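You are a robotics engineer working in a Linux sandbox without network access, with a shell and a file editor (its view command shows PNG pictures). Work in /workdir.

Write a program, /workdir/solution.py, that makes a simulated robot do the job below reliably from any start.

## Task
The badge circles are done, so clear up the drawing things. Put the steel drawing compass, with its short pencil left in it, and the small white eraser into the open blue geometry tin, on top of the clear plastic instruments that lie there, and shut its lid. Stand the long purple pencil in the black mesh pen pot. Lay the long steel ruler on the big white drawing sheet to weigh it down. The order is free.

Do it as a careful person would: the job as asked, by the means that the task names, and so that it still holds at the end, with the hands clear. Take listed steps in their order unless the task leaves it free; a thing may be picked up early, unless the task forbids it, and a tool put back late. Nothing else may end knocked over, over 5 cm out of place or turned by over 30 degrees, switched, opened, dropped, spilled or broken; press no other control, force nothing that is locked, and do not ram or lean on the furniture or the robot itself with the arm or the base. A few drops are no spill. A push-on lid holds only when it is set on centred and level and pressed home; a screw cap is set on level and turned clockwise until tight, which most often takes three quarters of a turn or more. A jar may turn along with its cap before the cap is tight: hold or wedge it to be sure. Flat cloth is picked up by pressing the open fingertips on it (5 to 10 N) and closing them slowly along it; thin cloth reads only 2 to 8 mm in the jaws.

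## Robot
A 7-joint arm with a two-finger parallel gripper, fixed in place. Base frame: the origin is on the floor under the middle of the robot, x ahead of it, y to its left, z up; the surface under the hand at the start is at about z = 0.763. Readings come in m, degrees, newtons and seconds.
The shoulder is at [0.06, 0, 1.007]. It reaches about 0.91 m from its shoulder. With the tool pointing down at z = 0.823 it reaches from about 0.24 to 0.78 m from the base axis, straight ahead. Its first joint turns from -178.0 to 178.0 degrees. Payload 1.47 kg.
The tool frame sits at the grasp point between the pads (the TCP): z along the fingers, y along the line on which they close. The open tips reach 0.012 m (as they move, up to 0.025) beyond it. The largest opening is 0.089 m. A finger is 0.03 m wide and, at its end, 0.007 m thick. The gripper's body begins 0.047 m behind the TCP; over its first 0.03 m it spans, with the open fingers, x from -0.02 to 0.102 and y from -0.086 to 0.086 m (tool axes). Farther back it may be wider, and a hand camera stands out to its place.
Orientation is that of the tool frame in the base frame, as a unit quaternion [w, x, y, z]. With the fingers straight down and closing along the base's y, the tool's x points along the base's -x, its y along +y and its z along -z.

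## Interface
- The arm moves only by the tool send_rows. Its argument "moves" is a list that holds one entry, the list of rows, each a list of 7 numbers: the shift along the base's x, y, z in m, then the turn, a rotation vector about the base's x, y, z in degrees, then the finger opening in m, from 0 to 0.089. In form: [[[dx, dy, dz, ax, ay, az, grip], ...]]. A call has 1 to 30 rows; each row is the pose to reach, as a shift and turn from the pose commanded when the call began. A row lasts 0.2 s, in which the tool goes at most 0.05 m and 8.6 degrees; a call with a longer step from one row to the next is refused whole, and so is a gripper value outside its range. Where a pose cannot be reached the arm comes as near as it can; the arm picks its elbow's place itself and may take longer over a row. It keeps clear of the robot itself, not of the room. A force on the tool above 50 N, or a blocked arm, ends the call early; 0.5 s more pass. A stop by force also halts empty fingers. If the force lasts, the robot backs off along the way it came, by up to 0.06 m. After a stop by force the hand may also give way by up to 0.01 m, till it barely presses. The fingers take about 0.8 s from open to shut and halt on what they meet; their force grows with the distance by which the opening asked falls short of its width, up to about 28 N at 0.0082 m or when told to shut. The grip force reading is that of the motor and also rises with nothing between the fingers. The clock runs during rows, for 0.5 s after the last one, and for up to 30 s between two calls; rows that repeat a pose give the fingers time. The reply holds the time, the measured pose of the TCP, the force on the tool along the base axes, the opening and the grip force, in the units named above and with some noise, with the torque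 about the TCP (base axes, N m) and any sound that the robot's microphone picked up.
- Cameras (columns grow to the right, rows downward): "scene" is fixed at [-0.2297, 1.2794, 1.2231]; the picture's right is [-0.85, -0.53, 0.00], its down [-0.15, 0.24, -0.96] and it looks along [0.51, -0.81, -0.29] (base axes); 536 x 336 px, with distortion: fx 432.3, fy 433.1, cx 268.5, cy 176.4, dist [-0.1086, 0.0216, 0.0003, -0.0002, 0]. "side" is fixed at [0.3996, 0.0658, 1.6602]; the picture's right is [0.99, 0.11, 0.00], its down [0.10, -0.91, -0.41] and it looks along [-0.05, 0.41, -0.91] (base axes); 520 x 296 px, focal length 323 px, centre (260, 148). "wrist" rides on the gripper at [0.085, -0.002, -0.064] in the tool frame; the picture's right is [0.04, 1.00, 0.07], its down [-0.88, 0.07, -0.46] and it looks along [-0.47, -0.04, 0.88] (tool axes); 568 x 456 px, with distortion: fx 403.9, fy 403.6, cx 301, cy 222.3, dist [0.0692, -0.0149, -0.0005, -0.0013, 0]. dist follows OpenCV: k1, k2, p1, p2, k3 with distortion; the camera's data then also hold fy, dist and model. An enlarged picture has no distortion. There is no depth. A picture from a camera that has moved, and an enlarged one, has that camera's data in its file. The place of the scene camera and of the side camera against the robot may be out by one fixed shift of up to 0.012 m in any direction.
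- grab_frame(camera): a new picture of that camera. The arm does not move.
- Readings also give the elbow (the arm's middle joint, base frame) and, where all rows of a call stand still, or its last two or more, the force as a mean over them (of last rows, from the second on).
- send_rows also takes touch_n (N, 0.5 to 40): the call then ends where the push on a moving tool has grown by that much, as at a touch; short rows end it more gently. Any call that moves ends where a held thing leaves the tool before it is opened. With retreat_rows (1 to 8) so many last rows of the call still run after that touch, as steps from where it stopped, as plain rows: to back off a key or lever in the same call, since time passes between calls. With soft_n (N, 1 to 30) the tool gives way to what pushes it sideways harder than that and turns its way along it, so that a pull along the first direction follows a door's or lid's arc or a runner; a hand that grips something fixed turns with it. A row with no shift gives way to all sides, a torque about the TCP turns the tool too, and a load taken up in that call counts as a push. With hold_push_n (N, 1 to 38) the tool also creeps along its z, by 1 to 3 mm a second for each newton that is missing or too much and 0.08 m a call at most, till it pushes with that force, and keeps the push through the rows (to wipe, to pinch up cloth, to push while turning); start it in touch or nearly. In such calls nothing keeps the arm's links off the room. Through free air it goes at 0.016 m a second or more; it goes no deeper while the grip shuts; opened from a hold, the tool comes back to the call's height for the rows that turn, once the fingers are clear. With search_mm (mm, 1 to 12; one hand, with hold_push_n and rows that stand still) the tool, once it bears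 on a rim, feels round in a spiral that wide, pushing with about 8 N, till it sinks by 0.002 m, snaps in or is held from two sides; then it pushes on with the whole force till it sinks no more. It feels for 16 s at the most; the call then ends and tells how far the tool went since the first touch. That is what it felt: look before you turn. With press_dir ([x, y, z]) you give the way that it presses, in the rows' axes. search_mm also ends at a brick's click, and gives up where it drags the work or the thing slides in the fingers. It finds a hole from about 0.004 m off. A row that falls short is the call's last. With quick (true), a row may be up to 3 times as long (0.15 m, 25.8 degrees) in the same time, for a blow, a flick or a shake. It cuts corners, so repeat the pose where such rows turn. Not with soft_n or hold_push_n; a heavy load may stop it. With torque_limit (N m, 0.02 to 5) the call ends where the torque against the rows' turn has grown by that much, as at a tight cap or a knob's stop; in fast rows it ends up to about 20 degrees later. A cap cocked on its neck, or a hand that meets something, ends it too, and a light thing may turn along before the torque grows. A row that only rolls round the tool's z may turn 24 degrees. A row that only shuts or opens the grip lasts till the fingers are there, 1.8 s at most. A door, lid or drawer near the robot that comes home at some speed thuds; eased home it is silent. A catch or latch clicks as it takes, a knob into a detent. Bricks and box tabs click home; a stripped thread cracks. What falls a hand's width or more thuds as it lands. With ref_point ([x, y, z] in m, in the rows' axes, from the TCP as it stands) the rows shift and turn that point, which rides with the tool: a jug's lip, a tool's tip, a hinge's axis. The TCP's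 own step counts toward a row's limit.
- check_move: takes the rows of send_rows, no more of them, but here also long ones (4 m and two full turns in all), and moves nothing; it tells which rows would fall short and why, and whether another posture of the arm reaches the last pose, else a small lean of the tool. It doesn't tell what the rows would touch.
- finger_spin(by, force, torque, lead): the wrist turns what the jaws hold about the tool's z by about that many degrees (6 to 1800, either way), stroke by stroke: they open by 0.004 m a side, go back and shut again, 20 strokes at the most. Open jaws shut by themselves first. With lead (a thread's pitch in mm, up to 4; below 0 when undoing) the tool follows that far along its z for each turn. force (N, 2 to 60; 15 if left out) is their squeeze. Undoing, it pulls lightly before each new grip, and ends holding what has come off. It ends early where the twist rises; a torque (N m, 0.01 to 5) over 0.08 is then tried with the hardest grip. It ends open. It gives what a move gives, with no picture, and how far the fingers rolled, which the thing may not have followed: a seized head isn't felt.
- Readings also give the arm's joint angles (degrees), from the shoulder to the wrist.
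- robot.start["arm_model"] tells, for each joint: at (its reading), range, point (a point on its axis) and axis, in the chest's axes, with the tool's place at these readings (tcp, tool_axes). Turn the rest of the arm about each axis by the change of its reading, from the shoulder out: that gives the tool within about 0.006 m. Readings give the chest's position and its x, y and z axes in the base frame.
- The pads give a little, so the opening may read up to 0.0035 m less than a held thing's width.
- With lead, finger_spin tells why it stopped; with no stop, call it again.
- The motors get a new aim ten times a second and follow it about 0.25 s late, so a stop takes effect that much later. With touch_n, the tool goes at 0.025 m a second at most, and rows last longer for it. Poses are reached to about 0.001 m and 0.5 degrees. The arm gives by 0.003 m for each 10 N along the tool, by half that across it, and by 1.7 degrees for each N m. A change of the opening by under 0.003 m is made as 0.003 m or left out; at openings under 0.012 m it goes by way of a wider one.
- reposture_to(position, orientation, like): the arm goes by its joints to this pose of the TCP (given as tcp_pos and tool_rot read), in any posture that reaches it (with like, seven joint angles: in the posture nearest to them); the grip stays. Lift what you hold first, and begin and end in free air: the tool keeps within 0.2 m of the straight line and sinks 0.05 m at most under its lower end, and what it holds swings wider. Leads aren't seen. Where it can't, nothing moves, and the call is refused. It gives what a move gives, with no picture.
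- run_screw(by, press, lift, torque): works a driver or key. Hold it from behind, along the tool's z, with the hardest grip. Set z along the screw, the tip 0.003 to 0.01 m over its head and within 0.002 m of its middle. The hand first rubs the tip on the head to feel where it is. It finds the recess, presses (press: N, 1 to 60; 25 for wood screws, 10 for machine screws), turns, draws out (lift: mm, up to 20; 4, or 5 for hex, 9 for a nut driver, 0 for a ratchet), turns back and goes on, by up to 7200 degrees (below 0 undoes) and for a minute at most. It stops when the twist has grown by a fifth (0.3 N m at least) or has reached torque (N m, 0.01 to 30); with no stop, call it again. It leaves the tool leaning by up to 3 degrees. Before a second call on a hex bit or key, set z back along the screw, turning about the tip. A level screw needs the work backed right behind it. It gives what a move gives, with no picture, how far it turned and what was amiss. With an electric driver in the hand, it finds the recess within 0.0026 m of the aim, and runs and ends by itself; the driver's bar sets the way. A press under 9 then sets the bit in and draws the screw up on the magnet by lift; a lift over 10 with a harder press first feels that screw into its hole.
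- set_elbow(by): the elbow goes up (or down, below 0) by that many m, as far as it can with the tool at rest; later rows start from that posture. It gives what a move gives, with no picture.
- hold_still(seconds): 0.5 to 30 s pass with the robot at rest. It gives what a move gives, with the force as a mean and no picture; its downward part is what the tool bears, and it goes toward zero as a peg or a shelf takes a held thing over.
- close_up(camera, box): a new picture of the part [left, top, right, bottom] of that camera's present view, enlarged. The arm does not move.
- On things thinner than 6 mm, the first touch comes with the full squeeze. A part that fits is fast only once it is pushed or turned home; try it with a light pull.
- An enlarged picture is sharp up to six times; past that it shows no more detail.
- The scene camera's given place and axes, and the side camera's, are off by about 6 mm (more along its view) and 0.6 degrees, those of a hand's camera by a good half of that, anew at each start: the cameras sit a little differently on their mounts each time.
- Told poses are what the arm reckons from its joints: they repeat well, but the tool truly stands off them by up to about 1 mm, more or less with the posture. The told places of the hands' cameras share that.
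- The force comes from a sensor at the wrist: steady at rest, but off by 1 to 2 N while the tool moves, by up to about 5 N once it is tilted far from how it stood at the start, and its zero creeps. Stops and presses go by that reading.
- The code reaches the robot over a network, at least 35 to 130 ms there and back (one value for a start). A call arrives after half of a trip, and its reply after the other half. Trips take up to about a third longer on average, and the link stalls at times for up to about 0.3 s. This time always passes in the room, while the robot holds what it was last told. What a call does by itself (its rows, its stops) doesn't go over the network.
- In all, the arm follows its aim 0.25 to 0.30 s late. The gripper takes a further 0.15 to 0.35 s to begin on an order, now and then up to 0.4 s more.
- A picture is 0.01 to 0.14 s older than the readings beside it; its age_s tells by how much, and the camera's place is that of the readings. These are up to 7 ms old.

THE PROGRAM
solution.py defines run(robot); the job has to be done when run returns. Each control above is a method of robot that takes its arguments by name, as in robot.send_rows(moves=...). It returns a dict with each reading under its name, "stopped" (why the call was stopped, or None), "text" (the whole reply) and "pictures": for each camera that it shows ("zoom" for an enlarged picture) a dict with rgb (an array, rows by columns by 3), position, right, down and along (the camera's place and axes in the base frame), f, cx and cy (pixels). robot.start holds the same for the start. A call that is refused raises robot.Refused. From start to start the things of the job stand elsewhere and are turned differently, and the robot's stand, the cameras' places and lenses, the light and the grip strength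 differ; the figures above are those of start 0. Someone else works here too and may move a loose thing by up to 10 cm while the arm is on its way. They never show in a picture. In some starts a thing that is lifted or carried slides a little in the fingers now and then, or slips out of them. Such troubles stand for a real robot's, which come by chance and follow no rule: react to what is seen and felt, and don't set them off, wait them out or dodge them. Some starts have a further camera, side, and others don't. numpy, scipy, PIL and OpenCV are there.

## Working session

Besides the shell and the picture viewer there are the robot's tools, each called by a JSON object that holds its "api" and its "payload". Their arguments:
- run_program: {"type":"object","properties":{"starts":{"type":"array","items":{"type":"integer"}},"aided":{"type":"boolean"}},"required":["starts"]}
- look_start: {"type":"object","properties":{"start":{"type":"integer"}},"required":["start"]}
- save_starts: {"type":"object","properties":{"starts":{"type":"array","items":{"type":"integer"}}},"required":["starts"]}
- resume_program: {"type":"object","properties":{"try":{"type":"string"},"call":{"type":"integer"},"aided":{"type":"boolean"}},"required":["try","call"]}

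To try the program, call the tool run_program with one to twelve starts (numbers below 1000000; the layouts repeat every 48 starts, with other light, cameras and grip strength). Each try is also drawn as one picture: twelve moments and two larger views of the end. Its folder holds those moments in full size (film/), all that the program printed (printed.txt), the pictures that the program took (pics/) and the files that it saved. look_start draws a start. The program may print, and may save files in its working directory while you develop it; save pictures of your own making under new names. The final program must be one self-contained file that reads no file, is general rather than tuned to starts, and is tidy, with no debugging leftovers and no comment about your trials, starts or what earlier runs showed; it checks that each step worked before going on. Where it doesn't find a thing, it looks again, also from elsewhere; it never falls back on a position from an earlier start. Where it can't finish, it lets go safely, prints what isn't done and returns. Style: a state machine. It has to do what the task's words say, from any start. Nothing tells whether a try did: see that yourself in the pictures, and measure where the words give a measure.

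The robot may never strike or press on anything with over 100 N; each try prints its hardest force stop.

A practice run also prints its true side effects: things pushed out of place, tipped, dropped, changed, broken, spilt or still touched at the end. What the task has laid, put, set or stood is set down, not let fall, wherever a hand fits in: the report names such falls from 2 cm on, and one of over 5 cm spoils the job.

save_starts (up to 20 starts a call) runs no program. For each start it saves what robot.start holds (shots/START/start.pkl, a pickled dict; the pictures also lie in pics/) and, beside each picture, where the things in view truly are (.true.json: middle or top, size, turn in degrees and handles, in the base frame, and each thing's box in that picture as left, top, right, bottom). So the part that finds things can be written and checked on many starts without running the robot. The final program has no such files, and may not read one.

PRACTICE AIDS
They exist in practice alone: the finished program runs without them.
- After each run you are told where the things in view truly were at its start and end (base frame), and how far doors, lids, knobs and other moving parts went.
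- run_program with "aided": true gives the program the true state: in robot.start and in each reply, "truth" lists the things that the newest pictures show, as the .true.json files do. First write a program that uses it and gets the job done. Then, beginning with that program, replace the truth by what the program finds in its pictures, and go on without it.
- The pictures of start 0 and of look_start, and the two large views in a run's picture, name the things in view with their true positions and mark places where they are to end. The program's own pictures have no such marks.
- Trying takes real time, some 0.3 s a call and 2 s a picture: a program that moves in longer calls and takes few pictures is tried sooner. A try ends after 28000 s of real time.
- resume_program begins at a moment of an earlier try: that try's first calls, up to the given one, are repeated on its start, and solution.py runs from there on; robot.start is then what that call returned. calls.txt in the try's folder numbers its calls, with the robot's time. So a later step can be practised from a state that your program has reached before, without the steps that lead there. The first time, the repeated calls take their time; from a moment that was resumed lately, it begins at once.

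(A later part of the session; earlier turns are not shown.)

```bash
cd /workdir && cat src/a_base.py src/b_vision.py
```

```text
"""Clears up the drawing things on the desk.

The compass and the eraser go into the geometry tin and its lid is shut, the
long pencil is stood in the pen pot, and the steel ruler is laid on the sheet.
Things are found with the wrist camera, heights by touch.
Lengths are in metres and angles in degrees, in the base frame.
"""
import heapq
from collections import Counter, namedtuple
from contextlib import suppress
from itertools import combinations, product

import cv2
import numpy as np
from scipy.ndimage import distance_transform_edt, map_coordinates, maximum_filter1d
from scipy.optimize import minimize
from scipy.spatial.transform import Rotation

UP = np.array([0.0, 0.0, 1.0])
SHOULDER = np.array([0.06, 0.0, 0.0])   # foot of the arm's first axis
ROUGH_DESK_Z = 0.763                    # only until the desk has been measured
CAMERA = (0.085, 0.0, -0.064)           # about where it sits in the tool frame
FINGER_HALF_WIDTH = 0.015
WIDE_OPEN = 0.089
STRAIGHT_ELBOW = 23                     # reading of the fourth joint with the arm stretched
EMPTY = 0.00015                         # shut fingers read less than this

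TIN_LENGTH, TIN_WIDTH, TIN_HEIGHT = 0.190, 0.088, 0.022
POT_RADIUS, POT_HEIGHT = 0.040, 0.098
RULER_LENGTH, RULER_WIDTH = 0.318, 0.026
SHEET_LENGTH, SHEET_WIDTH = 0.297, 0.210
PENCIL_LENGTH = 0.165


# ------------------------------------------------------------------ geometry

def unit(v):
    return np.asarray(v, float) / np.linalg.norm(v)


def flat(v):
    return np.array([v[0], v[1], 0.0])


def at_height(p, z):
    return np.array([p[0], p[1], z])


def cos(angle):
    return np.cos(np.radians(angle))


def sin(angle):
    return np.sin(np.radians(angle))


def heading(angle):
    return np.array([cos(angle), sin(angle), 0.0])


def bearing(v):
    return float(np.degrees(np.arctan2(v[1], v[0])))


def azimuth(p):
    return bearing(p - SHOULDER)


def distance(a, b):
    """Distance in the plane of the desk, for points or arrays of points."""
    return np.linalg.norm(np.subtract(a, b)[..., :2], axis=-1)


def wrap(angle):
    return (angle + 180.0) % 360.0 - 180.0


def turn(axis, angle):
    return cv2.Rodrigues(unit(axis) * np.radians(angle))[0]


def tool(yaw, pitch=0.0):
    """Fingers down and the camera towards yaw; pitch swings the tips that way."""
    x = heading(yaw)
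    return np.column_stack([x, np.cross(x, UP), -UP]) @ turn([0, 1, 0], pitch)


def tip_reach(opening):
    """How far the fingertips reach past the TCP; their links swing on an arc."""
    return np.sqrt(0.055 ** 2 - (opening / 2 - 0.009) ** 2) - 0.030


def lattice(xs, ys, zs):
    return np.array(list(product(xs, ys, zs)), float)


class Place:
    """Where a thing lies on the desk and, if it was seen, how well its shape fitted."""

    def __init__(self, at, yaw, shape=None, score=0.0, seen=1.0):
        self.at, self.yaw = np.asarray(at, float), yaw
        self.shape, self.score, self.seen = shape, score, seen
        self.along, self.across = heading(yaw), heading(yaw + 90)
        self.axes = np.array([self.along, self.across, UP])

    def world(self, points):
        return self.at + np.asarray(points, float) @ self.axes

    def local(self, points):
        return (np.asarray(points, float) - self.at) @ self.axes.T

    def body(self):
        """Points just inside the thing's outline."""
        layer = self.shape.layers[0]
        return self.world(layer.points[layer.weights > 0])


class Pose(namedtuple("Pose", "tcp axes")):
    """A pose of the tool; the columns of axes are its x, y and z."""

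    def world(self, points):
        return self.tcp + np.asarray(points, float) @ self.axes.T

    def local(self, points):
        return (np.asarray(points, float) - self.tcp) @ self.axes

    def shifted(self, shift):
        return Pose(self.tcp + shift, self.axes)

    def raised(self, height):
        return self.shifted(UP * height)

    def turned(self, centre, axis, angle):
        rotation = turn(axis, angle)
        return Pose(centre + rotation @ (self.tcp - centre), rotation @ self.axes)

    def carried(self, start, goal):
        """The pose that goes along with a thing from one place to another."""
        return self.turned(start.at, UP, goal.yaw - start.yaw).shifted(goal.at - start.at)


def pose_with(tool_point, point, axes):
    """The pose with these axes that puts a point of the tool at a point of the room."""
    return Pose(point - axes @ np.asarray(tool_point, float), axes)


class Setback(Exception):
    """A step did not go as it should."""


class Stuck(Setback):
    """The arm stopped short of a pose although it met nothing."""


class Moved(Setback):
    """A thing is no longer where it was seen."""


# -------------------------------------------------------------------- vision

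def ramp(value, low, high):
    return np.clip((value - low) / (high - low), 0.0, 1.0).astype(np.float32)


def blur(image, sigma):
    return cv2.GaussianBlur(image, (0, 0), sigma)


class Optics:
    """What has been measured of the wrist camera and of the desk under it."""

    def __init__(self):
        self.shift = np.zeros(3)    # error of the camera's place, in its own axes
        self.twist = np.zeros(3)    # error of its axes, as a rotation vector
        self.white = np.ones(3, np.float32)
        self.desk_z = ROUGH_DESK_Z


class View:
    """A picture of the wrist camera, with its geometry and its colour cues."""

    def __init__(self, picture, optics, pose, opening):
        self.rgb, self.optics = picture["rgb"], optics
        self.told_place = np.array(picture["position"], float)
        self.told_axes = np.array([picture[k] for k in ("right", "down", "along")], float)
        self.focal = np.array([picture["f"], picture.get("fy", picture["f"])])
        self.centre = np.array([picture["cx"], picture["cy"]])
        self.dist = np.array(picture.get("dist", np.zeros(5)), float)
        self.valid = np.ones(self.rgb.shape[:2], np.float32)
        self.valid[:4] = 0
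        self._cues = self._cues_white = None
        gap, tip = opening / 2, tip_reach(opening)
        pad = lattice((-0.018, 0.018), (gap - 0.004, gap + 0.016), (tip - 0.04, tip + 0.004))
        link = lattice((-0.02, 0.02), (gap - 0.004, gap + 0.045), (tip - 0.06, tip - 0.028))
        for part, side in product((pad, link), (-1, 1)):
            self.valid[self.silhouette(pose.world(part * [1, side, 1]))] = 0

    def camera(self):
        axes = cv2.Rodrigues(self.optics.twist)[0] @ self.told_axes
        return self.told_place + self.optics.shift @ self.told_axes, axes

    def project(self, points):
        place, axes = self.camera()
        local = (points - place) @ axes.T
        xy = np.clip(local[..., :2] / np.maximum(local[..., 2:], 1e-3), -1.1, 1.1)
        x, y = xy[..., 0], xy[..., 1]
        k1, k2, p1, p2, k3 = self.dist
        r2 = x * x + y * y
        gain = 1 + r2 * (k1 + r2 * (k2 + r2 * k3))
        bent = np.stack([x * gain + 2 * p1 * x * y + p2 * (r2 + 2 * x * x),
                         y * gain + 2 * p2 * x * y + p1 * (r2 + 2 * y * y)], axis=-1)
        return bent * self.focal + self.centre

    def on_desk(self, pixels):
        """The points of the desk's plane that these pixels show."""
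        place, axes = self.camera()
        bent = ((pixels - self.centre) / self.focal).reshape(-1, 1, 2)
        xy = cv2.undistortPoints(bent, np.eye(3), self.dist).reshape(-1, 2)
        rays = np.column_stack([xy, np.ones(len(xy))]) @ axes
        return place + rays * (self.optics.desk_z - place[2]) / rays[:, 2:]

    def silhouette(self, points):
        mask = np.zeros(self.valid.shape, np.uint8)
        hull = cv2.convexHull(np.round(self.project(points) * 8).astype(np.int32))
        return cv2.fillConvexPoly(mask, hull, 1, shift=3) > 0

    def plan(self, image, grid):
        """The image redrawn on a grid of points."""
        return cv2.remap(image, self.project(grid).astype(np.float32), None, cv2.INTER_LINEAR)

    def cue(self, name):
        """Two channels: +1 where the cue holds, -1 where not, 0 where unseen; and what is seen."""
        if self._cues_white is not self.optics.white:
            self._cues_white = self.optics.white
            self._cues = {key: np.dstack([blur(2 * value - 1, 0.8) * self.valid, self.valid])
                          for key, value in self._colour_cues().items()}
        return self._cues[name]

    def mark_changes(self, tin, earlier, tin_then):
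        """Within the shiny tin, only what is new since an earlier view counts as a thing."""
        pixels = np.indices(self.valid.shape)[::-1].reshape(2, -1).T
        then = tin_then.world(tin.local(self.on_desk(pixels))).reshape(self.rgb.shape)
        new, old = (np.log(blur(rgb.astype(np.float32), 0.8) + 15)
                    for rgb in (self.rgb, earlier.plan(earlier.rgb, then)))
        within = self.silhouette(tin.world(lattice((-1, 1), (-1, 1), (0, 1))
                                           * [TIN_LENGTH / 2, TIN_WIDTH / 2, TIN_HEIGHT]))
        shading = cv2.medianBlur(np.clip(128 + 100 * (new - old), 0, 255).astype(np.uint8), 51)
        new -= (shading - 127.5) / 100
        lighter, darker = new - cv2.dilate(old, None), cv2.erode(old, None) - new
        change = np.maximum(ramp(lighter, 0.01, 0.09), ramp(darker, 0.18, 0.35)).max(axis=2)
        change = cv2.morphologyEx(change, cv2.MORPH_CLOSE, np.ones((3, 3), np.uint8))
        for name in ("thing", "bright"):
            self.cue(name)[within, 0] = ((2 * change - 1) * self.valid)[within]

    def _colour_cues(self):
        pixels_per_m = self.focal[0] / max(self.told_place[2] - self.optics.desk_z, 0.15)
        rgb = blur(self.rgb.astype(np.float32), 0.7)
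        burnt = ramp(rgb.min(axis=2, keepdims=True), 225, 250)
        red, green, blue = np.moveaxis(rgb / (self.optics.white * (1 - burnt) + burnt), 2, 0)
        light = (red + green + blue) / 3 + 6
        redness = (red - (green + blue) / 2) / light

        # Glare pales the wood, so redness counts against that of the wood nearby.
        span, wide = (np.ones((int(size * pixels_per_m) | 1,) * 2, np.uint8)
                      for size in (0.045, 0.11))
        usual = np.maximum(cv2.morphologyEx(blur(redness, 2), cv2.MORPH_CLOSE, span),
                           cv2.morphologyEx(blur(redness, 2), cv2.MORPH_CLOSE, wide) * 0.75)
        not_wood = ramp(redness / np.clip(usual, 0.22, 0.6), 0.8, 0.3)
        wood = (1 - not_wood) * self.valid + 1e-4
        wood_red = blur(red * wood, 25) / blur(wood, 25)

        # On broad grey ground, such as paper or tin, a thing shows by its shade.
        broad = cv2.morphologyEx(cv2.medianBlur(not_wood, 5), cv2.MORPH_OPEN, span)
        ground = cv2.medianBlur(self.rgb, int(0.08 * pixels_per_m) | 1)
        odd = ramp(np.abs(np.log((rgb + 6) / (ground + 6.0))).max(axis=2), 0.05, 0.15)
        purple = np.minimum(ramp((blue - green) / light, 0.14, 0.28),
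                            ramp((red - green) / light, -0.04, 0.02))

        # Steel is paler than the wood, the tin and most of what shows beyond the desk's edge.
        paler = cv2.morphologyEx(np.log(np.minimum(1.3 * red, blue) + 25), cv2.MORPH_TOPHAT, span)
        paler = ramp(paler, 0.15, np.maximum(0.7 * cv2.dilate(paler, span), 0.3))
        return {"not_wood": not_wood,
                "steel": paler * ramp(redness, 0.4, 0.2),
                "thing": not_wood * np.maximum.reduce([ramp(broad, 0.7, 0.4), odd, purple]),
                "red": ramp(redness, 0.1, 0.7),
                "bright": ramp(green / wood_red, 0.6, 0.9),
                "black": not_wood * ramp(red / wood_red, 1.15, 0.85) * ramp(redness, -0.3, -0.15),
                "blue": ramp(np.minimum(blue - red, 2.5 * (green - red)) / light, 0.2, 0.45),
                "purple": purple}


def desk_grid(middle, half, step):
    offsets = np.arange(-half, half + step / 2, step)
    x, y = np.meshgrid(offsets, offsets)
    return middle + np.stack([x, y, np.zeros_like(x)], axis=-1)


def mosaic(views, cue, grid):
    """A cue on a grid of points, averaged over the views, and which of the points are seen."""
    total, count = np.moveaxis(sum(view.plan(view.cue(cue), grid) for view in views), 2, 0)
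    return total / np.maximum(count, 1), np.minimum(count, 1)


def match_grain(first, second):
    """Pairs of pixels at which two views show the same spot of the desk's grain."""
    step, half, reach = 0.001, 24, 46
    middle = at_height((first.told_place + second.told_place) / 2, first.optics.desk_z)
    grid = desk_grid(middle, 0.32, step)
    plans, usable = [], np.zeros(grid.shape[:2], bool)
    usable[reach:-reach, reach:-reach] = True
    for view in (first, second):
        grey = view.plan(np.log(view.rgb.astype(np.float32).mean(axis=2) + 10), grid)
        plans.append(np.clip(blur(grey, 1.2) - blur(grey, 4), -0.06, 0.06))
        nearby = cv2.blur(view.plan(view.cue("not_wood"), grid), (2 * half + 11,) * 2)
        usable &= (nearby[..., 0] < -0.8) & (nearby[..., 1] > 0.999)
    here, there = [], []
    for row, col in np.argwhere(usable[::half, ::half]) * half:
        patch = plans[0][row - half:row + half + 1, col - half:col + half + 1]
        window = plans[1][row - reach:row + reach + 1, col - reach:col + reach + 1]
        likeness = cv2.matchTemplate(window, patch, cv2.TM_CCOEFF_NORMED)
        peak = np.maximum(likeness - 0.8 * likeness.max(), 0)
        if likeness.max() > 0.5 and np.count_nonzero(peak) < 25:
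            dy, dx = (np.indices(peak.shape) * peak).sum(axis=(1, 2)) / peak.sum() - reach + half
            here.append(grid[row, col])
            there.append(grid[row, col] + [dx * step, dy * step, 0])
    return (first.project(np.reshape(here, (-1, 3))),
            second.project(np.reshape(there, (-1, 3))))


def calibrate(optics, views, height_doubt):
    """Corrects the camera's mount and the desk's height so that the views agree."""
    pairs = [(i, j, *match_grain(views[i], views[j]))
             for i, j in combinations(range(len(views)), 2)]
    pairs = [pair for pair in pairs if len(pair[2])]
    if not pairs:
        return
    rough_z, noise = optics.desk_z, 0.0005
    doubt = np.array([0.003, 0.003, 0.005, 0.006, 0.006, 0.006, height_doubt]
                     + [0.0003] * 2 * len(views))

    def gaps(x):
        error = x * doubt
        optics.shift, optics.twist, optics.desk_z = error[:3], error[3:6], rough_z + error[6]
        arm = error[7:].reshape(-1, 2)
        return np.concatenate([(views[i].on_desk(here) - views[j].on_desk(there))[:, :2]
                               + arm[i] - arm[j] for i, j, here, there in pairs]) / noise

    x, nudges = np.zeros(len(doubt)), np.eye(len(doubt))
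    for tolerance in (16, 8, 4, 2, 1, 1):
        gap = gaps(x)
        slopes = np.array([(gaps(x + 0.1 * nudge) - gap).ravel() / 0.1 for nudge in nudges])
        weighted = slopes / np.repeat(1 + (gap ** 2).sum(axis=1) / tolerance ** 2, 2)
        x -= np.linalg.solve(weighted @ slopes.T + nudges, weighted @ gap.ravel() + x)
    gaps(x)


Layer = namedtuple("Layer", "cue points weights")
Shape = namedtuple("Shape", "layers period")    # period: the turn after which it looks the same


def slab(length, width):
    """Signed distance from a rectangle."""
    return lambda x, y: np.maximum(np.abs(x) - length / 2, np.abs(y) - width / 2)


def rods(*parts):
    """Signed distance from round-ended rods, each (x0, y0, x1, y1, radius) in mm."""
    def gap(x, y):
        gaps = []
        for x0, y0, x1, y1, radius in np.array(parts) / 1000:
            dx, dy = x1 - x0, y1 - y0
            t = np.clip(((x - x0) * dx + (y - y0) * dy) / (dx * dx + dy * dy + 1e-12), 0, 1)
            gaps.append(np.hypot(x - x0 - t * dx, y - y0 - t * dy) - radius)
        return np.min(gaps, axis=0)
    return gap


def outline(cue, gap, height, band=0.004, inside=1.0, outside=-1.0, where=None):
    """Points on both sides of an outline, weighted by what the cue should be there."""
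    grid = desk_grid(UP * height, 0.18, 0.0007).reshape(-1, 3)
    if where:
        grid = grid[where(grid[:, 0], grid[:, 1])]
    gaps = gap(grid[:, 0], grid[:, 1])
    points, weights = [], []
    for weight, chosen in ((inside, (gaps < 0) & (gaps > -band)),
                           (outside, (gaps > 0.0007) & (gaps < band + 0.0007))):
        if weight:
            some = np.random.default_rng(0).permutation(grid[chosen])[:900]
            points.append(some)
            weights.append(np.full(len(some), weight / len(some)))
    return Layer(cue, np.concatenate(points), np.concatenate(weights))


def compass_shape(side):
    """The compass from its pivot, points towards +x and its short pencil on that side of y."""
    gap = rods((-21, 0, -8, 0, 2.5), (-1, 0, 1, 0, 8), (0, 0, 80, -16.5, 1.9),
               (0, 0, 70, 14.3, 2.1), (22, 24.3, 76, 20.4, 3.8), (69, 29, 75, 29, 3))
    return Shape([outline("thing", lambda x, y: gap(x, side * y), 0.006)], 360)


def ruler_shape(cue):
    gap = slab(RULER_LENGTH, RULER_WIDTH)
    ends = outline(cue, gap, 0.001, 0.006, 0.25, -0.25, lambda x, y: np.abs(y) < 0.006)
    return Shape([outline(cue, gap, 0.001), ends], 180)


def pot_rim(x, y):
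    return np.abs(np.hypot(x, y) - POT_RADIUS + 0.0015) - 0.0018


def pot_floor(x, y):
    return np.hypot(x, y) - POT_RADIUS + 0.001


COMPASSES = [compass_shape(-1), compass_shape(1)]
ERASER = Shape([outline("thing", slab(0.040, 0.020), 0.009, band=0.006),
                outline("thing", slab(0.040, 0.020), 0.009, 0.006, 0.5, -0.5,
                        lambda x, y: np.abs(y) < 0.004),
                outline("bright", slab(0.040, 0.020), 0.009, 0.006, 0.6, -0.6)], 180)
PENCIL = Shape([outline("purple", slab(PENCIL_LENGTH - 0.016, 0.0075), 0.004)], 180)
RULER, RULER_ON_PAPER = ruler_shape("steel"), ruler_shape("thing")
RULER_PIECE = Shape([outline("thing", slab(RULER_LENGTH, RULER_WIDTH), 0.001,
                             where=lambda x, y: np.abs(x) < 0.06)], 180)
SHEET = Shape([outline("not_wood", slab(SHEET_LENGTH, SHEET_WIDTH), 0.0, 0.008),
               outline("bright", slab(SHEET_LENGTH, SHEET_WIDTH), 0.0, 0.1, 0.5, 0)], 180)
POT = Shape([outline("not_wood", pot_rim, POT_HEIGHT, 0.003,
                     where=lambda x, y: np.hypot(x, y) > POT_RADIUS - 0.003),
             outline("not_wood", pot_floor, 0.006, 0.006, 0.6, -0.6),
             outline("black", pot_floor, 0.006, 0.04, 0.7, 0)], 0)
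# The tin's hinge runs along its +y side.
TIN = Shape([outline("not_wood", slab(TIN_LENGTH, TIN_WIDTH), TIN_HEIGHT,
                     where=lambda x, y: y < 0.03),
             outline("blue", slab(TIN_LENGTH, TIN_WIDTH), TIN_HEIGHT, 0.03, -0.3, 0,
                     lambda x, y: y < 0.02),
             outline("blue", lambda x, y: slab(TIN_LENGTH, 0.006)(x, y - 0.049), 0.05,
                     inside=0.3, outside=0)], 360)
SHUT_TIN = Shape([outline("blue", slab(TIN_LENGTH + 0.003, TIN_WIDTH + 0.003),
                          TIN_HEIGHT + 0.002)], 180)


def fit(views, guess):
    """The best place for a shape close to a guess."""
    layers = guess.shape.layers
    whole = sum(np.abs(layer.weights).sum() for layer in layers)

    def moved(x):
        place = Place(guess.at + flat(x) * 0.003, guess.yaw + 2 * x[2], guess.shape, seen=0.0)
        for layer in layers:
            cue, seen = mosaic(views, layer.cue, place.world(layer.points[None]))
            place.score += cue[0] @ layer.weights / whole
            place.seen += seen[0] @ np.abs(layer.weights) / whole
        return place

    options = {"initial_simplex": np.vstack([np.zeros(3), np.eye(3)]), "xatol": 0.04, "fatol": 1e-3}
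    return moved(minimize(lambda x: -moved(x).score, np.zeros(3), method="Nelder-Mead",
                          options=options).x)


def search(views, shape, middle, radius, where):
    """The best place for a shape within a radius of a point, at any turn."""
    size = max(np.hypot(*layer.points[:, :2].T).max() for layer in shape.layers)
    step = 0.002 if size < 0.1 else 0.003
    half = int(size / step) + 2
    grid = desk_grid(middle, radius + size, step)
    plans = [mosaic(views, cue, grid + UP * points[0, 2])[0] for cue, points, _ in shape.layers]
    allowed = (distance(grid, middle) <= radius) & where(grid)
    guesses = []
    for yaw in np.arange(0, max(shape.period, 1), min(10, np.degrees(2.2 * step / size))):
        score = np.zeros(allowed.shape, np.float32)
        for layer, plan in zip(shape.layers, plans):
            cells = np.round(Place(np.zeros(3), yaw).world(layer.points) / step).astype(int) + half
            kernel = np.zeros((2 * half + 1,) * 2, np.float32)
            np.add.at(kernel, (cells[:, 1], cells[:, 0]), layer.weights)
            score += cv2.filter2D(plan, -1, kernel, borderType=cv2.BORDER_CONSTANT)
        _, top, _, (col, row) = cv2.minMaxLoc(score, allowed.astype(np.uint8))
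        guesses.append(Place(grid[row, col], yaw, shape, top))
    guesses.sort(key=lambda place: -place.score)
    return best_of(fit(views, guess) for guess in guesses[:3])


def best_of(places):
    return max(places, key=lambda place: place.score)


def lid_point(tin, angle, out, proud=0.0, along=0.0):
    """A point of the lid at an opening angle: out from the hinge and proud of its outside."""
    return tin.world([along, TIN_WIDTH / 2 + 0.001 - out * cos(angle) + proud * sin(angle),
                      TIN_HEIGHT + out * sin(angle) + proud * cos(angle)])


def lid_angle(view, tin):
    """The opening angle at which the lid best covers what is blue."""
    def cover(angle):
        corners = lattice((0, TIN_WIDTH + 0.003), (-0.007, 0.002),
                          (-TIN_LENGTH / 2, TIN_LENGTH / 2))
        return blue[view.silhouette(np.array([lid_point(tin, angle, *c) for c in corners]))].sum()

    blue = cv2.morphologyEx(view.cue("blue")[..., 0], cv2.MORPH_CLOSE, np.ones((9, 9), np.uint8))
    return max(range(0, 121), key=cover)


def rim_hides_pencil(view, pot):
    """Whether the pot's rim, seen from the side, passes in front of the pencil."""
    offsets, heights = np.arange(-0.02, 0.02, 0.0005), POT_HEIGHT + np.arange(-0.009, 0.004, 0.001)
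    wall = Place(pot.at, bearing(view.told_place - pot.at))
    rim = wall.world(lattice([POT_RADIUS], offsets, heights)).reshape(len(offsets), -1, 3)
    return view.plan(view.cue("purple"), rim)[..., 0].max(axis=0).min() < -0.5


def paper_colour(views, sheet):
    """The camera's colour cast, as the least burnt part of the white sheet shows it."""
    grid = desk_grid(sheet.at, 0.075, 0.002)
    paper = np.concatenate([view.plan(view.rgb, grid)[view.plan(view.valid, grid) > 0.99]
                            for view in views])
    colour = np.percentile(paper, 25, axis=0) + 1 if len(paper) else np.ones(3)
    return (colour / colour.mean()).astype(np.float32)


def desk_edge(views, desk_z):
    """The desk's near edge: the line at which the wood begins."""
    step = 0.001
    depths, offsets = np.arange(0.1, 0.55, step), np.arange(-0.4, 0.4, 0.008)
    cells = lattice(depths, offsets, [0]).reshape(len(depths), -1, 3)

    def sharpest_step(yaw):
        cue, seen = mosaic(views, "red", Place(UP * desk_z, yaw).world(cells))
        red = (cue + seen).sum(axis=1) / (2 * np.maximum(seen.sum(axis=1), 10))
        # No wood may show in a broad band on the robot's side of the edge.
        band = np.lib.stride_tricks.sliding_window_view(red, 70)
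        rise = band[:, 64:].mean(axis=1) - band[:, :63].max(axis=1)
        halfway = (band[rise.argmax(), 64:].mean() + band[rise.argmax(), :55].mean()) / 2
        depth = depths[rise.argmax() + np.argmax(band[rise.argmax()] > halfway)]
        return Place(UP * desk_z + heading(yaw) * depth, yaw, score=rise.max())

    ahead = bearing(sum(view.told_place for view in views))
    rough = best_of(map(sharpest_step, ahead + np.arange(-45, 46, 1.5)))
    return best_of(map(sharpest_step, rough.yaw + np.arange(-1.2, 1.3, 0.2)))


class Room:
    """A map of the desk that tells how far a point is from anything but bare wood."""

    STEP = 0.003

    def __init__(self, views, edge, ruler=None):
        """A ruler, if given, is left out of the map, as is the air before the edge."""
        self.grid = desk_grid(edge.at, 0.75, self.STEP)
        taken = np.all([mosaic([view], "not_wood", self.grid)[0] >= 0 for view in views], axis=0)
        taken &= edge.local(self.grid)[..., 0] > 0.005
        if ruler:
            x, y, _ = np.moveaxis(ruler.local(self.grid), 2, 0)
            taken &= slab(RULER_LENGTH, RULER_WIDTH)(x, y) > 0.005
        self.gaps = distance_transform_edt(~taken) * self.STEP

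    def around(self, points):
        cells = (points - self.grid[0, 0])[..., 1::-1] / self.STEP
        return map_coordinates(self.gaps, np.moveaxis(cells, -1, 0), order=1)
```

```bash
cd /workdir && cat src/c_arm.py src/d_desk.py
```

```text
# ----------------------------------------------------------------------- arm

def hand_points(opening):
    """Points on the outside of the hand, in the tool frame: tips, links, camera, box and body."""
    gap = opening / 2
    return np.vstack([
        lattice((-0.015, 0.015), (-gap - 0.007, gap + 0.007), [tip_reach(opening)]),
        lattice((-0.02, 0.02), (-gap - 0.046, -gap - 0.02, gap + 0.02, gap + 0.046), [-0.035]),
        lattice((0.06, 0.105), (-0.045, 0, 0.045), (-0.047, -0.09)),
        lattice([-0.055], (-0.04, 0, 0.04), (-0.075, -0.115)),
        lattice((-0.045, 0.045), (-0.045, 0.045), (-0.16, -0.2, -0.24))])


def swing(start, goal):
    """Poses that lead round the arm's first axis and keep the wrist off its stop."""
    def polar(pose):
        angle = azimuth(pose.tcp)
        attitude = Rotation.from_matrix(turn(UP, -angle) @ pose.axes @ tool(0).T)
        return np.array([angle, distance(pose.tcp, SHOULDER), pose.tcp[2],
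                         *attitude.as_euler("XYZ", degrees=True)])

    def pose_of(angle, radius, z, *attitude):
        rotation = Rotation.from_euler("XYZ", attitude, degrees=True).as_matrix()
        return Pose(SHOULDER + heading(angle) * radius + UP * z,
                    turn(UP, angle) @ rotation @ tool(0))

    first, last = polar(start), polar(goal)
    count = max(np.linalg.norm(goal.tcp - start.tcp) / 0.025, np.abs(last - first).max() / 6)
    return [pose_of(*values) for values in np.linspace(first, last, int(count) + 2)]


def between(start, goal):
    """The shift and the turn, as a rotation vector, that lead from one pose to another."""
    spin = Rotation.from_matrix(goal.axes @ start.axes.T).as_rotvec(degrees=True)
    return goal.tcp - start.tcp, spin


class Arm:
    """Moves the tool through poses and keeps the newest readings."""

    def __init__(self, robot):
        self.robot, self.grip = robot, WIDE_OPEN
        self.felt_slip = False
        self._note(robot.start)

    def _note(self, reply):
        axes = Rotation.from_quat(np.roll(reply["tool_rot"], -1)).as_matrix()
        self.pose = Pose(np.array(reply["tcp_pos"], float), axes)
        self.opening, self.force = reply["grip_width"], np.array(reply["force"], float)
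        self.joints = list(reply["joint angles"])
        self.stopped = reply.get("stopped") or ""
        self.felt_slip |= "left the tool" in self.stopped
        self.heard_click = "click" in reply.get("text", "")

    def _row(self, pose):
        return [float(value) for value in (*np.concatenate(between(self.pose, pose)), self.grip)]

    def _send(self, poses, step, **stops):
        path = [self.pose]
        for goal in poses:
            start = path[-1]
            shift, spin = between(start, goal)
            count = int(max(np.linalg.norm(shift) / step, np.linalg.norm(spin) / 6.5)) + 1
            path += [Pose(start.tcp + shift * part,
                          Rotation.from_rotvec(spin * part, degrees=True).as_matrix() @ start.axes)
                     for part in np.arange(1, count + 1) / count]
        for first in range(1, len(path), 30):
            if not self.is_at(path[first - 1], 0.008, 2):
                return
            rows = [self._row(pose) for pose in path[first:first + 30]]
            self._note(self.robot.send_rows(moves=[rows], **stops))
            if self.stopped:
                return

    def is_at(self, pose, slack, angle_slack):
        shift, spin = between(self.pose, pose)
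        return np.linalg.norm(shift) < slack and np.linalg.norm(spin) < angle_slack

    def gets_to(self, *poses, step=0.04, **stops):
        """Goes through the poses in straight lines, a step in each row; tells if it arrives."""
        self._send(poses, step, **stops)
        return not self.stopped and self.is_at(poses[-1], 0.008, 4)

    def move(self, *poses, **how):
        if self.gets_to(*poses, **how):
            return
        if self.stopped:
            raise Setback(f"the arm was {self.stopped}")
        raise Stuck("a pose is out of reach")

    def feel_down(self, depth, force, step=0.001):
        """Lowers the tool slowly until it pushes with that force; tells whether it does."""
        self._send([self.pose.raised(-depth)], step, touch_n=force)
        return "force" in self.stopped

    def rise(self, height, step=0.01):
        self._send([self.pose.raised(height)], step)

        self.grip = opening
        self._send([self.pose], 1)

    def reaches(self, *poses):
        """Whether the arm can swing to the first pose and go on, without being stretched."""
        route = swing(self.pose, poses[0])[5::8]
        for pose in poses:
            spare = 0.012 if distance(pose.tcp, SHOULDER) > 0.55 else 0.0
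            route.append(pose.shifted(heading(azimuth(pose.tcp)) * spare))
        return "would fall short" not in self.robot.check_move(moves=[list(map(self._row, route))])

    def straighten(self, pose):
        """If the upper arm is twisted or the elbow has sunk, goes to the pose in a plain posture."""
        if abs(self.joints[2]) + abs(self.joints[4]) > 20 or self.joints[3] < STRAIGHT_ELBOW:
            quaternion = np.roll(Rotation.from_matrix(pose.axes).as_quat(), 1)
            with suppress(self.robot.Refused):
                self._note(self.robot.reposture_to(
                    position=pose.tcp.tolist(), orientation=quaternion.tolist(),
                    like=[azimuth(pose.tcp), 0, 0, 100, 0, 60, 0]))

    def picture(self):
        self._send([self.pose] * 2, 1)
        return self.robot.grab_frame(camera="wrist")["pictures"]["wrist"]


# ---------------------------------------------------------------------- desk

# A fit has to reach near_score close to where the thing was last, far_score elsewhere, and
# glimpse_score in the part that the camera sees from close by.
# To measure a thing, the camera looks down from look_height on its point aim.
Thing = namedtuple("Thing", "shapes near_score far_score glimpse_score look_height aim",
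                   defaults=[(0, 0, 0)])
THINGS = {"tin": Thing([TIN, SHUT_TIN], 0.5, 0.55, 0.6, 0.36, (0, -0.045, 0)),
          "pot": Thing([POT], 0.36, 0.42, None, 0.36),
          "compass": Thing(COMPASSES, 0.45, 0.55, 0.35, 0.28, (0.035, 0, 0)),
          "eraser": Thing([ERASER], 0.65, 0.8, 0.35, 0.28),
          "pencil": Thing([PENCIL], 0.5, 0.6, 0.5, 0.30),
          "ruler": Thing([RULER, RULER_ON_PAPER], 0.45, 0.5, 0.35, 0.42),
          "sheet": Thing([SHEET], 0.6, 0.6, 0.7, 0.44)}


class Desk:
    """What is known of the desk and the things on it, and the looking that finds it out."""

    def __init__(self, arm):
        self.arm, self.optics = arm, Optics()
        self.places = {}
        self.missed_at = {}             # places at which things seemed to be gone
        self.scooped_at = []            # points at which the hand has tried to take the ruler
        self.lid = 0                    # opening angle of the tin's lid
        self.pencil_stands = False
        self.load = np.empty((0, 3))    # points of what the hand holds, in the tool frame
        self.edge = self.view = None
        self.overview = []

    @property
    def z(self):
        return self.optics.desk_z

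    def heights(self, points, margin):
        """How high things stand within a margin around each of the points."""
        heights = np.zeros(len(points))
        if "tin" in self.places:
            x, y, _ = self.places["tin"].local(points).T
            heights[slab(TIN_LENGTH, TIN_WIDTH)(x, y) < margin] = TIN_HEIGHT
            lean = -TIN_WIDTH * cos(self.lid)
            lid = slab(TIN_LENGTH, abs(lean) + 0.01)(x, y - (TIN_WIDTH + lean) / 2)
            heights[lid < margin] = TIN_HEIGHT + (TIN_WIDTH + 0.01) * sin(self.lid)
        if "pot" in self.places:
            radius, top = (0.07, PENCIL_LENGTH) if self.pencil_stands else (POT_RADIUS, POT_HEIGHT)
            near = distance(points, self.places["pot"].at) < radius + margin
            heights = np.maximum(heights, near * (top + 0.005))
        return heights

    def is_clear(self, poses, opening):
        """Whether the hand above its fingers keeps off the tall things in these poses."""
        points = np.vstack([pose.world(hand_points(opening)[4:]) for pose in poses])
        heights = self.heights(points, 0.012)
        return np.all((heights == 0) | (points[:, 2] > self.z + heights))

    def travel(self, goal):
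        """Takes the hand and its load to a pose, over whatever stands in the way."""
        def lift(pose):
            points = pose.world(body)
            heights = self.heights(points, 0.03)
            floor = self.z + heights + np.where(heights > 0, 0.033, 0.018)
            return np.max(floor - points[:, 2], initial=0.0)

        body = np.vstack([hand_points(max(self.arm.opening, self.arm.grip)), self.load])
        route = swing(self.arm.pose, goal)
        self.arm.move(*map(Pose.raised, route, maximum_filter1d(list(map(lift, route)), 3)), goal)

    def look(self):
        self.view = View(self.arm.picture(), self.optics, self.arm.pose, self.arm.opening)
        return self.view

    def look_at(self, point, height, swivel=0.0):
        """Looks down on a point, or obliquely at it where the arm cannot get over it."""
        angle, radius = azimuth(point), distance(point, SHOULDER) - 0.03
        stand = np.clip(radius, 0.40, 0.74)
        axes = tool(angle + swivel, 28 + bearing([height, radius - stand]))
        goal = pose_with(CAMERA, SHOULDER + heading(angle) * stand + UP * (self.z + height), axes)
        if not len(self.load):
            self.arm.grip = WIDE_OPEN
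        self._straighten_if_high(goal)
        self.travel(goal)
        self._straighten_if_high(goal)
        return self.look()

    def _straighten_if_high(self, goal):
        if not len(self.load) and min(goal.tcp[2], self.arm.pose.tcp[2]) > self.z + 0.225:
            self.arm.straighten(goal)

    def sweep(self, radius, azimuths):
        """Takes a new overview from high above."""
        self.overview = [self.look_at(SHOULDER + heading(angle) * radius, 0.55)
                         for angle in azimuths]

    def holds(self, points):
        """Which of the points lie on the part of the desk that is within reach."""
        return (self.edge.local(points)[..., 0] > 0) & (distance(points, SHOULDER) < 0.9)

    def spot_in_overview(self, name, avoid=SHOULDER):
        """The likeliest place of a thing on the desk, away from a point to avoid."""
        middle = at_height(np.mean([view.told_place for view in self.overview], axis=0), self.z)
        return best_of(search(self.overview, shape, middle, 0.55,
                              lambda grid: self.holds(grid) & (distance(grid, avoid) > 0.1))
                       for shape in THINGS[name].shapes)

    def _guesses(self, name):
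        """Where to look for a thing, and the score it needs there."""
        thing = THINGS[name]
        if name in self.places:
            yield self.places[name], thing.near_score
        else:
            yield self.spot_in_overview(name), thing.far_score
        for radius, azimuths in ((0.62, (80, 55, 30, 5)), (0.46, (-5, 25, 60, 95))):
            self.sweep(radius, azimuths)
            likeliest = self.spot_in_overview(name)
            yield likeliest, thing.far_score
            yield self.spot_in_overview(name, avoid=likeliest.at), thing.far_score

    def locate(self, name):
        """Finds a thing and measures its place from close above."""
        thing = THINGS[name]
        for guess, needed in self._guesses(name):
            aside = np.zeros(3)
            for side in (1, -1, 1):
                inward = self.edge.along * max(0.1 - self.edge.local(guess.at)[0], 0)
                self.look_at(guess.world(thing.aim) + inward + aside, thing.look_height)
                place = self.seek(name, guess.at, 0.13)
                if place.score > 0.7 * needed and distance(place.at, guess.at) > 0.04:
                    guess, aside = place, np.zeros(3)
                elif place.score > needed:
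                    self.note(name, place, self.view)
                    return place
                else:
                    aside = heading(azimuth(guess.at) + 90 * side) * 0.06
        raise Setback(f"the {name} is not to be seen")

    def seek(self, name, point, radius):
        """The likeliest place of a thing near a point, in the newest view."""
        return best_of(search([self.view], shape, at_height(point, self.z), radius, self.holds)
                       for shape in THINGS[name].shapes)

    def note(self, name, place, view):
        self.places[name] = place
        if name == "tin":
            self.lid = 0 if place.shape is SHUT_TIN else lid_angle(view, place)

    def confirm(self, name):
        """Makes sure, from where the hand is, that a thing has not been moved."""
        known = self.places[name]
        place = fit([self.look()], known)
        along, across, _ = np.abs(known.local(place.at))
        if place.score < THINGS[name].glimpse_score * place.seen or along > 0.015 or across > 0.005:
            self.miss(name)

    def miss(self, name):
        """Reports a thing as moved, unless it seemed so before and was found there again."""
        before, self.missed_at[name] = self.missed_at.get(name), self.places[name]
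        if not before or distance(before.at, self.places[name].at) > 0.005:
            raise Moved(f"the {name} is no longer where it was")

    def bare_spot(self):
        """The middle of the widest patch of bare desk within easy reach."""
        room = Room(self.overview, self.edge)
        gaps = np.minimum(room.gaps, self.edge.local(room.grid)[..., 0] - 0.04)
        best = np.argmax(gaps * (np.abs(distance(room.grid, SHOULDER) - 0.54) < 0.09))
        return at_height(room.grid.reshape(-1, 3)[best], self.z)

    def survey(self):
        """Finds the tall things, the desk's height and edge, and the errors of the camera."""
        self.sweep(0.58, (88, 62, 36, 10))
        self.edge = desk_edge(self.overview, self.z)
        self.optics.white = paper_colour(self.overview, self.spot_in_overview("sheet"))
        for name in ("tin", "pot"):
            place = self.spot_in_overview(name)
            self.note(name, place, min(self.overview,
                                       key=lambda view: distance(view.told_place, place.at)))
        spot = self.bare_spot()
        low_views = [self.look_at(spot, 0.26, swivel) for swivel in (70, -70)]
        calibrate(self.optics, self.overview + low_views, 0.01)

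        self.arm.grip = 0.02
        self.travel(pose_with((0, 0, tip_reach(0.02)), at_height(spot, self.z + 0.03),
                              tool(azimuth(spot))))
        if not self.arm.feel_down(0.06, 3, step=0.0015):
            raise Setback("the fingers did not meet the desk")
        self.optics.desk_z = self.arm.pose.tcp[2] - tip_reach(self.arm.opening) - 0.0005
        self.arm.rise(0.04)
        calibrate(self.optics, self.overview + low_views, 0.0001)
        self.edge = desk_edge(self.overview, self.z)


# --------------------------------------------------------------------- ruler

JUT_DEPTH = 0.032       # how far inside the edge the ruler's middle stays when its end juts out
SCOOP_PITCH, SCOOP_OPENING = 32, 0.045


class Scoop:
    """How the hand takes the ruler by the end that juts over the desk's edge."""

    def __init__(self, edge, ruler, spare=0.0):
        """With spare, the hand's route takes that much more room than it needs."""
        self.ruler = ruler = Place(ruler.at, ruler.yaw + 180 * (ruler.along @ edge.along > 0), RULER)
        slant, square = ruler.across @ edge.along, max(-ruler.along @ edge.along, 0.01)
        to_air = (edge.local(ruler.at)[0] + 0.024 * abs(slant) + 0.007) / square
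        self.reach, self.side = max(to_air + FINGER_HALF_WIDTH, 0.075), -1 if slant > 0 else 1
        grip = self.pose(ruler, SCOOP_PITCH, 0.023).raised(-0.007)
        beside = grip.shifted(self.side * ruler.across * (0.045 + spare) - UP * spare / 3)
        self.route = [self.pose(ruler).raised(0.045), beside.raised(0.05), beside, grip]
        self.wrist_room = distance(grip.world([0, 0, -0.25]), SHOULDER) - 0.15 - spare

    def pose(self, ruler, pitch=80, depth=0.028):
        """The pose with the jaws on the ruler's faces and its far edge at depth past the TCP."""
        z = -self.side * ruler.across * cos(pitch) - UP * sin(pitch)
        axes = np.column_stack([-ruler.along, np.cross(ruler.along, z), z])
        far_edge = ruler.world([self.reach, -self.side * RULER_WIDTH / 2, 0])
        return pose_with((0, 0, depth), far_edge, axes)

    def is_possible(self, desk):
        tries = sum(distance(point, self.ruler.at) < 0.02 for point in desk.scooped_at)
        return (self.reach < 0.13 and self.wrist_room > 0 and tries < 2
                and desk.is_clear(self.route, SCOOP_OPENING) and desk.arm.reaches(*self.route))


def slides(desk, ruler):
    """Ways to slide the ruler past other things until it juts over the edge, easiest first.

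    Yields each way, a list of places, with its effort."""
    cell, twist = 0.01, 15
    room = Room(desk.overview, desk.edge, ruler)
    depths, offsets = JUT_DEPTH + cell * np.arange(45), cell * np.arange(-60, 61)
    middles = desk.edge.world(lattice(depths, offsets, [0])).reshape(len(depths), -1, 3)
    yaws = desk.edge.yaw + np.arange(0, 180, twist)
    spine = np.linspace(-0.5, 0.5, 31) * (RULER_LENGTH - 0.012)
    gaps = np.array([room.around(middles[..., None, :] + np.outer(spine, heading(yaw))).min(axis=2)
                     for yaw in yaws]) - RULER_WIDTH / 2
    from_arm, from_pot = distance(middles, SHOULDER), distance(middles, desk.places["pot"].at)
    toll = (1 + 10 * ramp(gaps, 0.02, 0.004) + 200 * ramp(gaps, 0.004, -0.012)
            + 50 * ramp(from_pot, 0.14, 0.08) + 200 * (np.abs(from_arm - 0.46) > 0.24))

    def place_of(node):
        return Place(middles[node[1:]], yaws[node[0]], RULER)

    nearest = distance(middles, ruler.at).argmin()
    first = (round((ruler.yaw - yaws[0]) / twist) % len(yaws), *divmod(int(nearest), len(offsets)))
    yaws[first[0]] = ruler.yaw
    moves = [(0, i, j, np.hypot(i, j)) for i, j in product((-1, 0, 1), repeat=2) if i or j]
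    moves += [(-1, 0, 0, 6), (1, 0, 0, 6)]
    queue, came_from = [(0.0, first, first)], {}
    while queue:
        effort, node, before = heapq.heappop(queue)
        if node in came_from:
            continue
        came_from[node] = before
        if node[1] == 0 and node[2] % 3 == 0 and 0.6 < abs(cos(node[0] * twist)) < 0.9:
            way = [node]
            while way[-1] != first:
                way.append(came_from[way[-1]])
            yield [ruler] + [place_of(step) for step in reversed(way)], effort
        for k, i, j, length in moves:
            after = ((node[0] + k) % len(yaws), node[1] + i, node[2] + j)
            if 0 <= after[1] < len(depths) and 0 <= after[2] < len(offsets):
                heapq.heappush(queue, (effort + length * toll[after], after, node))


def plan_slide(desk, ruler):
    """The best way to a place where the ruler can be taken, if possible with some leeway."""
    def cost(option):
        (way, effort), leeway = option
        cramped = max(0.06 - Scoop(desk.edge, way[-1]).wrist_room, 0)
        return effort + 500 * cramped - 400 * leeway

    for (way, _), leeway in sorted(product(slides(desk, ruler), (1, 0.3)), key=cost):
        ends = (Place(way[-1].at, way[-1].yaw + error * leeway) for error in (-6, 6))
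        if all(Scoop(desk.edge, end, spare=0.015 * leeway).is_possible(desk) for end in ends):
            return way
    raise Setback("there is no room to slide it over the edge")


def walk(press, way, inward):
    """Poses of fingers that press on the ruler's middle and lead it along a way.

    A ruler under the fingers turns only about one of its ends, so each turn is made
    half about one end and half about the other, and a little too far, as the ruler lags."""
    poses = [press]
    for start, goal in zip(way, way[1:]):
        angle = 1.12 * wrap(2 * (goal.yaw - start.yaw)) / 2
        bulge = start.across * np.copysign(0.23 * sin(angle / 2), start.across @ inward)
        halfway = Place((start.at + goal.at) / 2 + bulge, start.yaw + angle / 2)
        poses += [poses[-1].carried(start, step)
                  for step in (halfway, Place(goal.at, start.yaw + angle))]
    return poses
```

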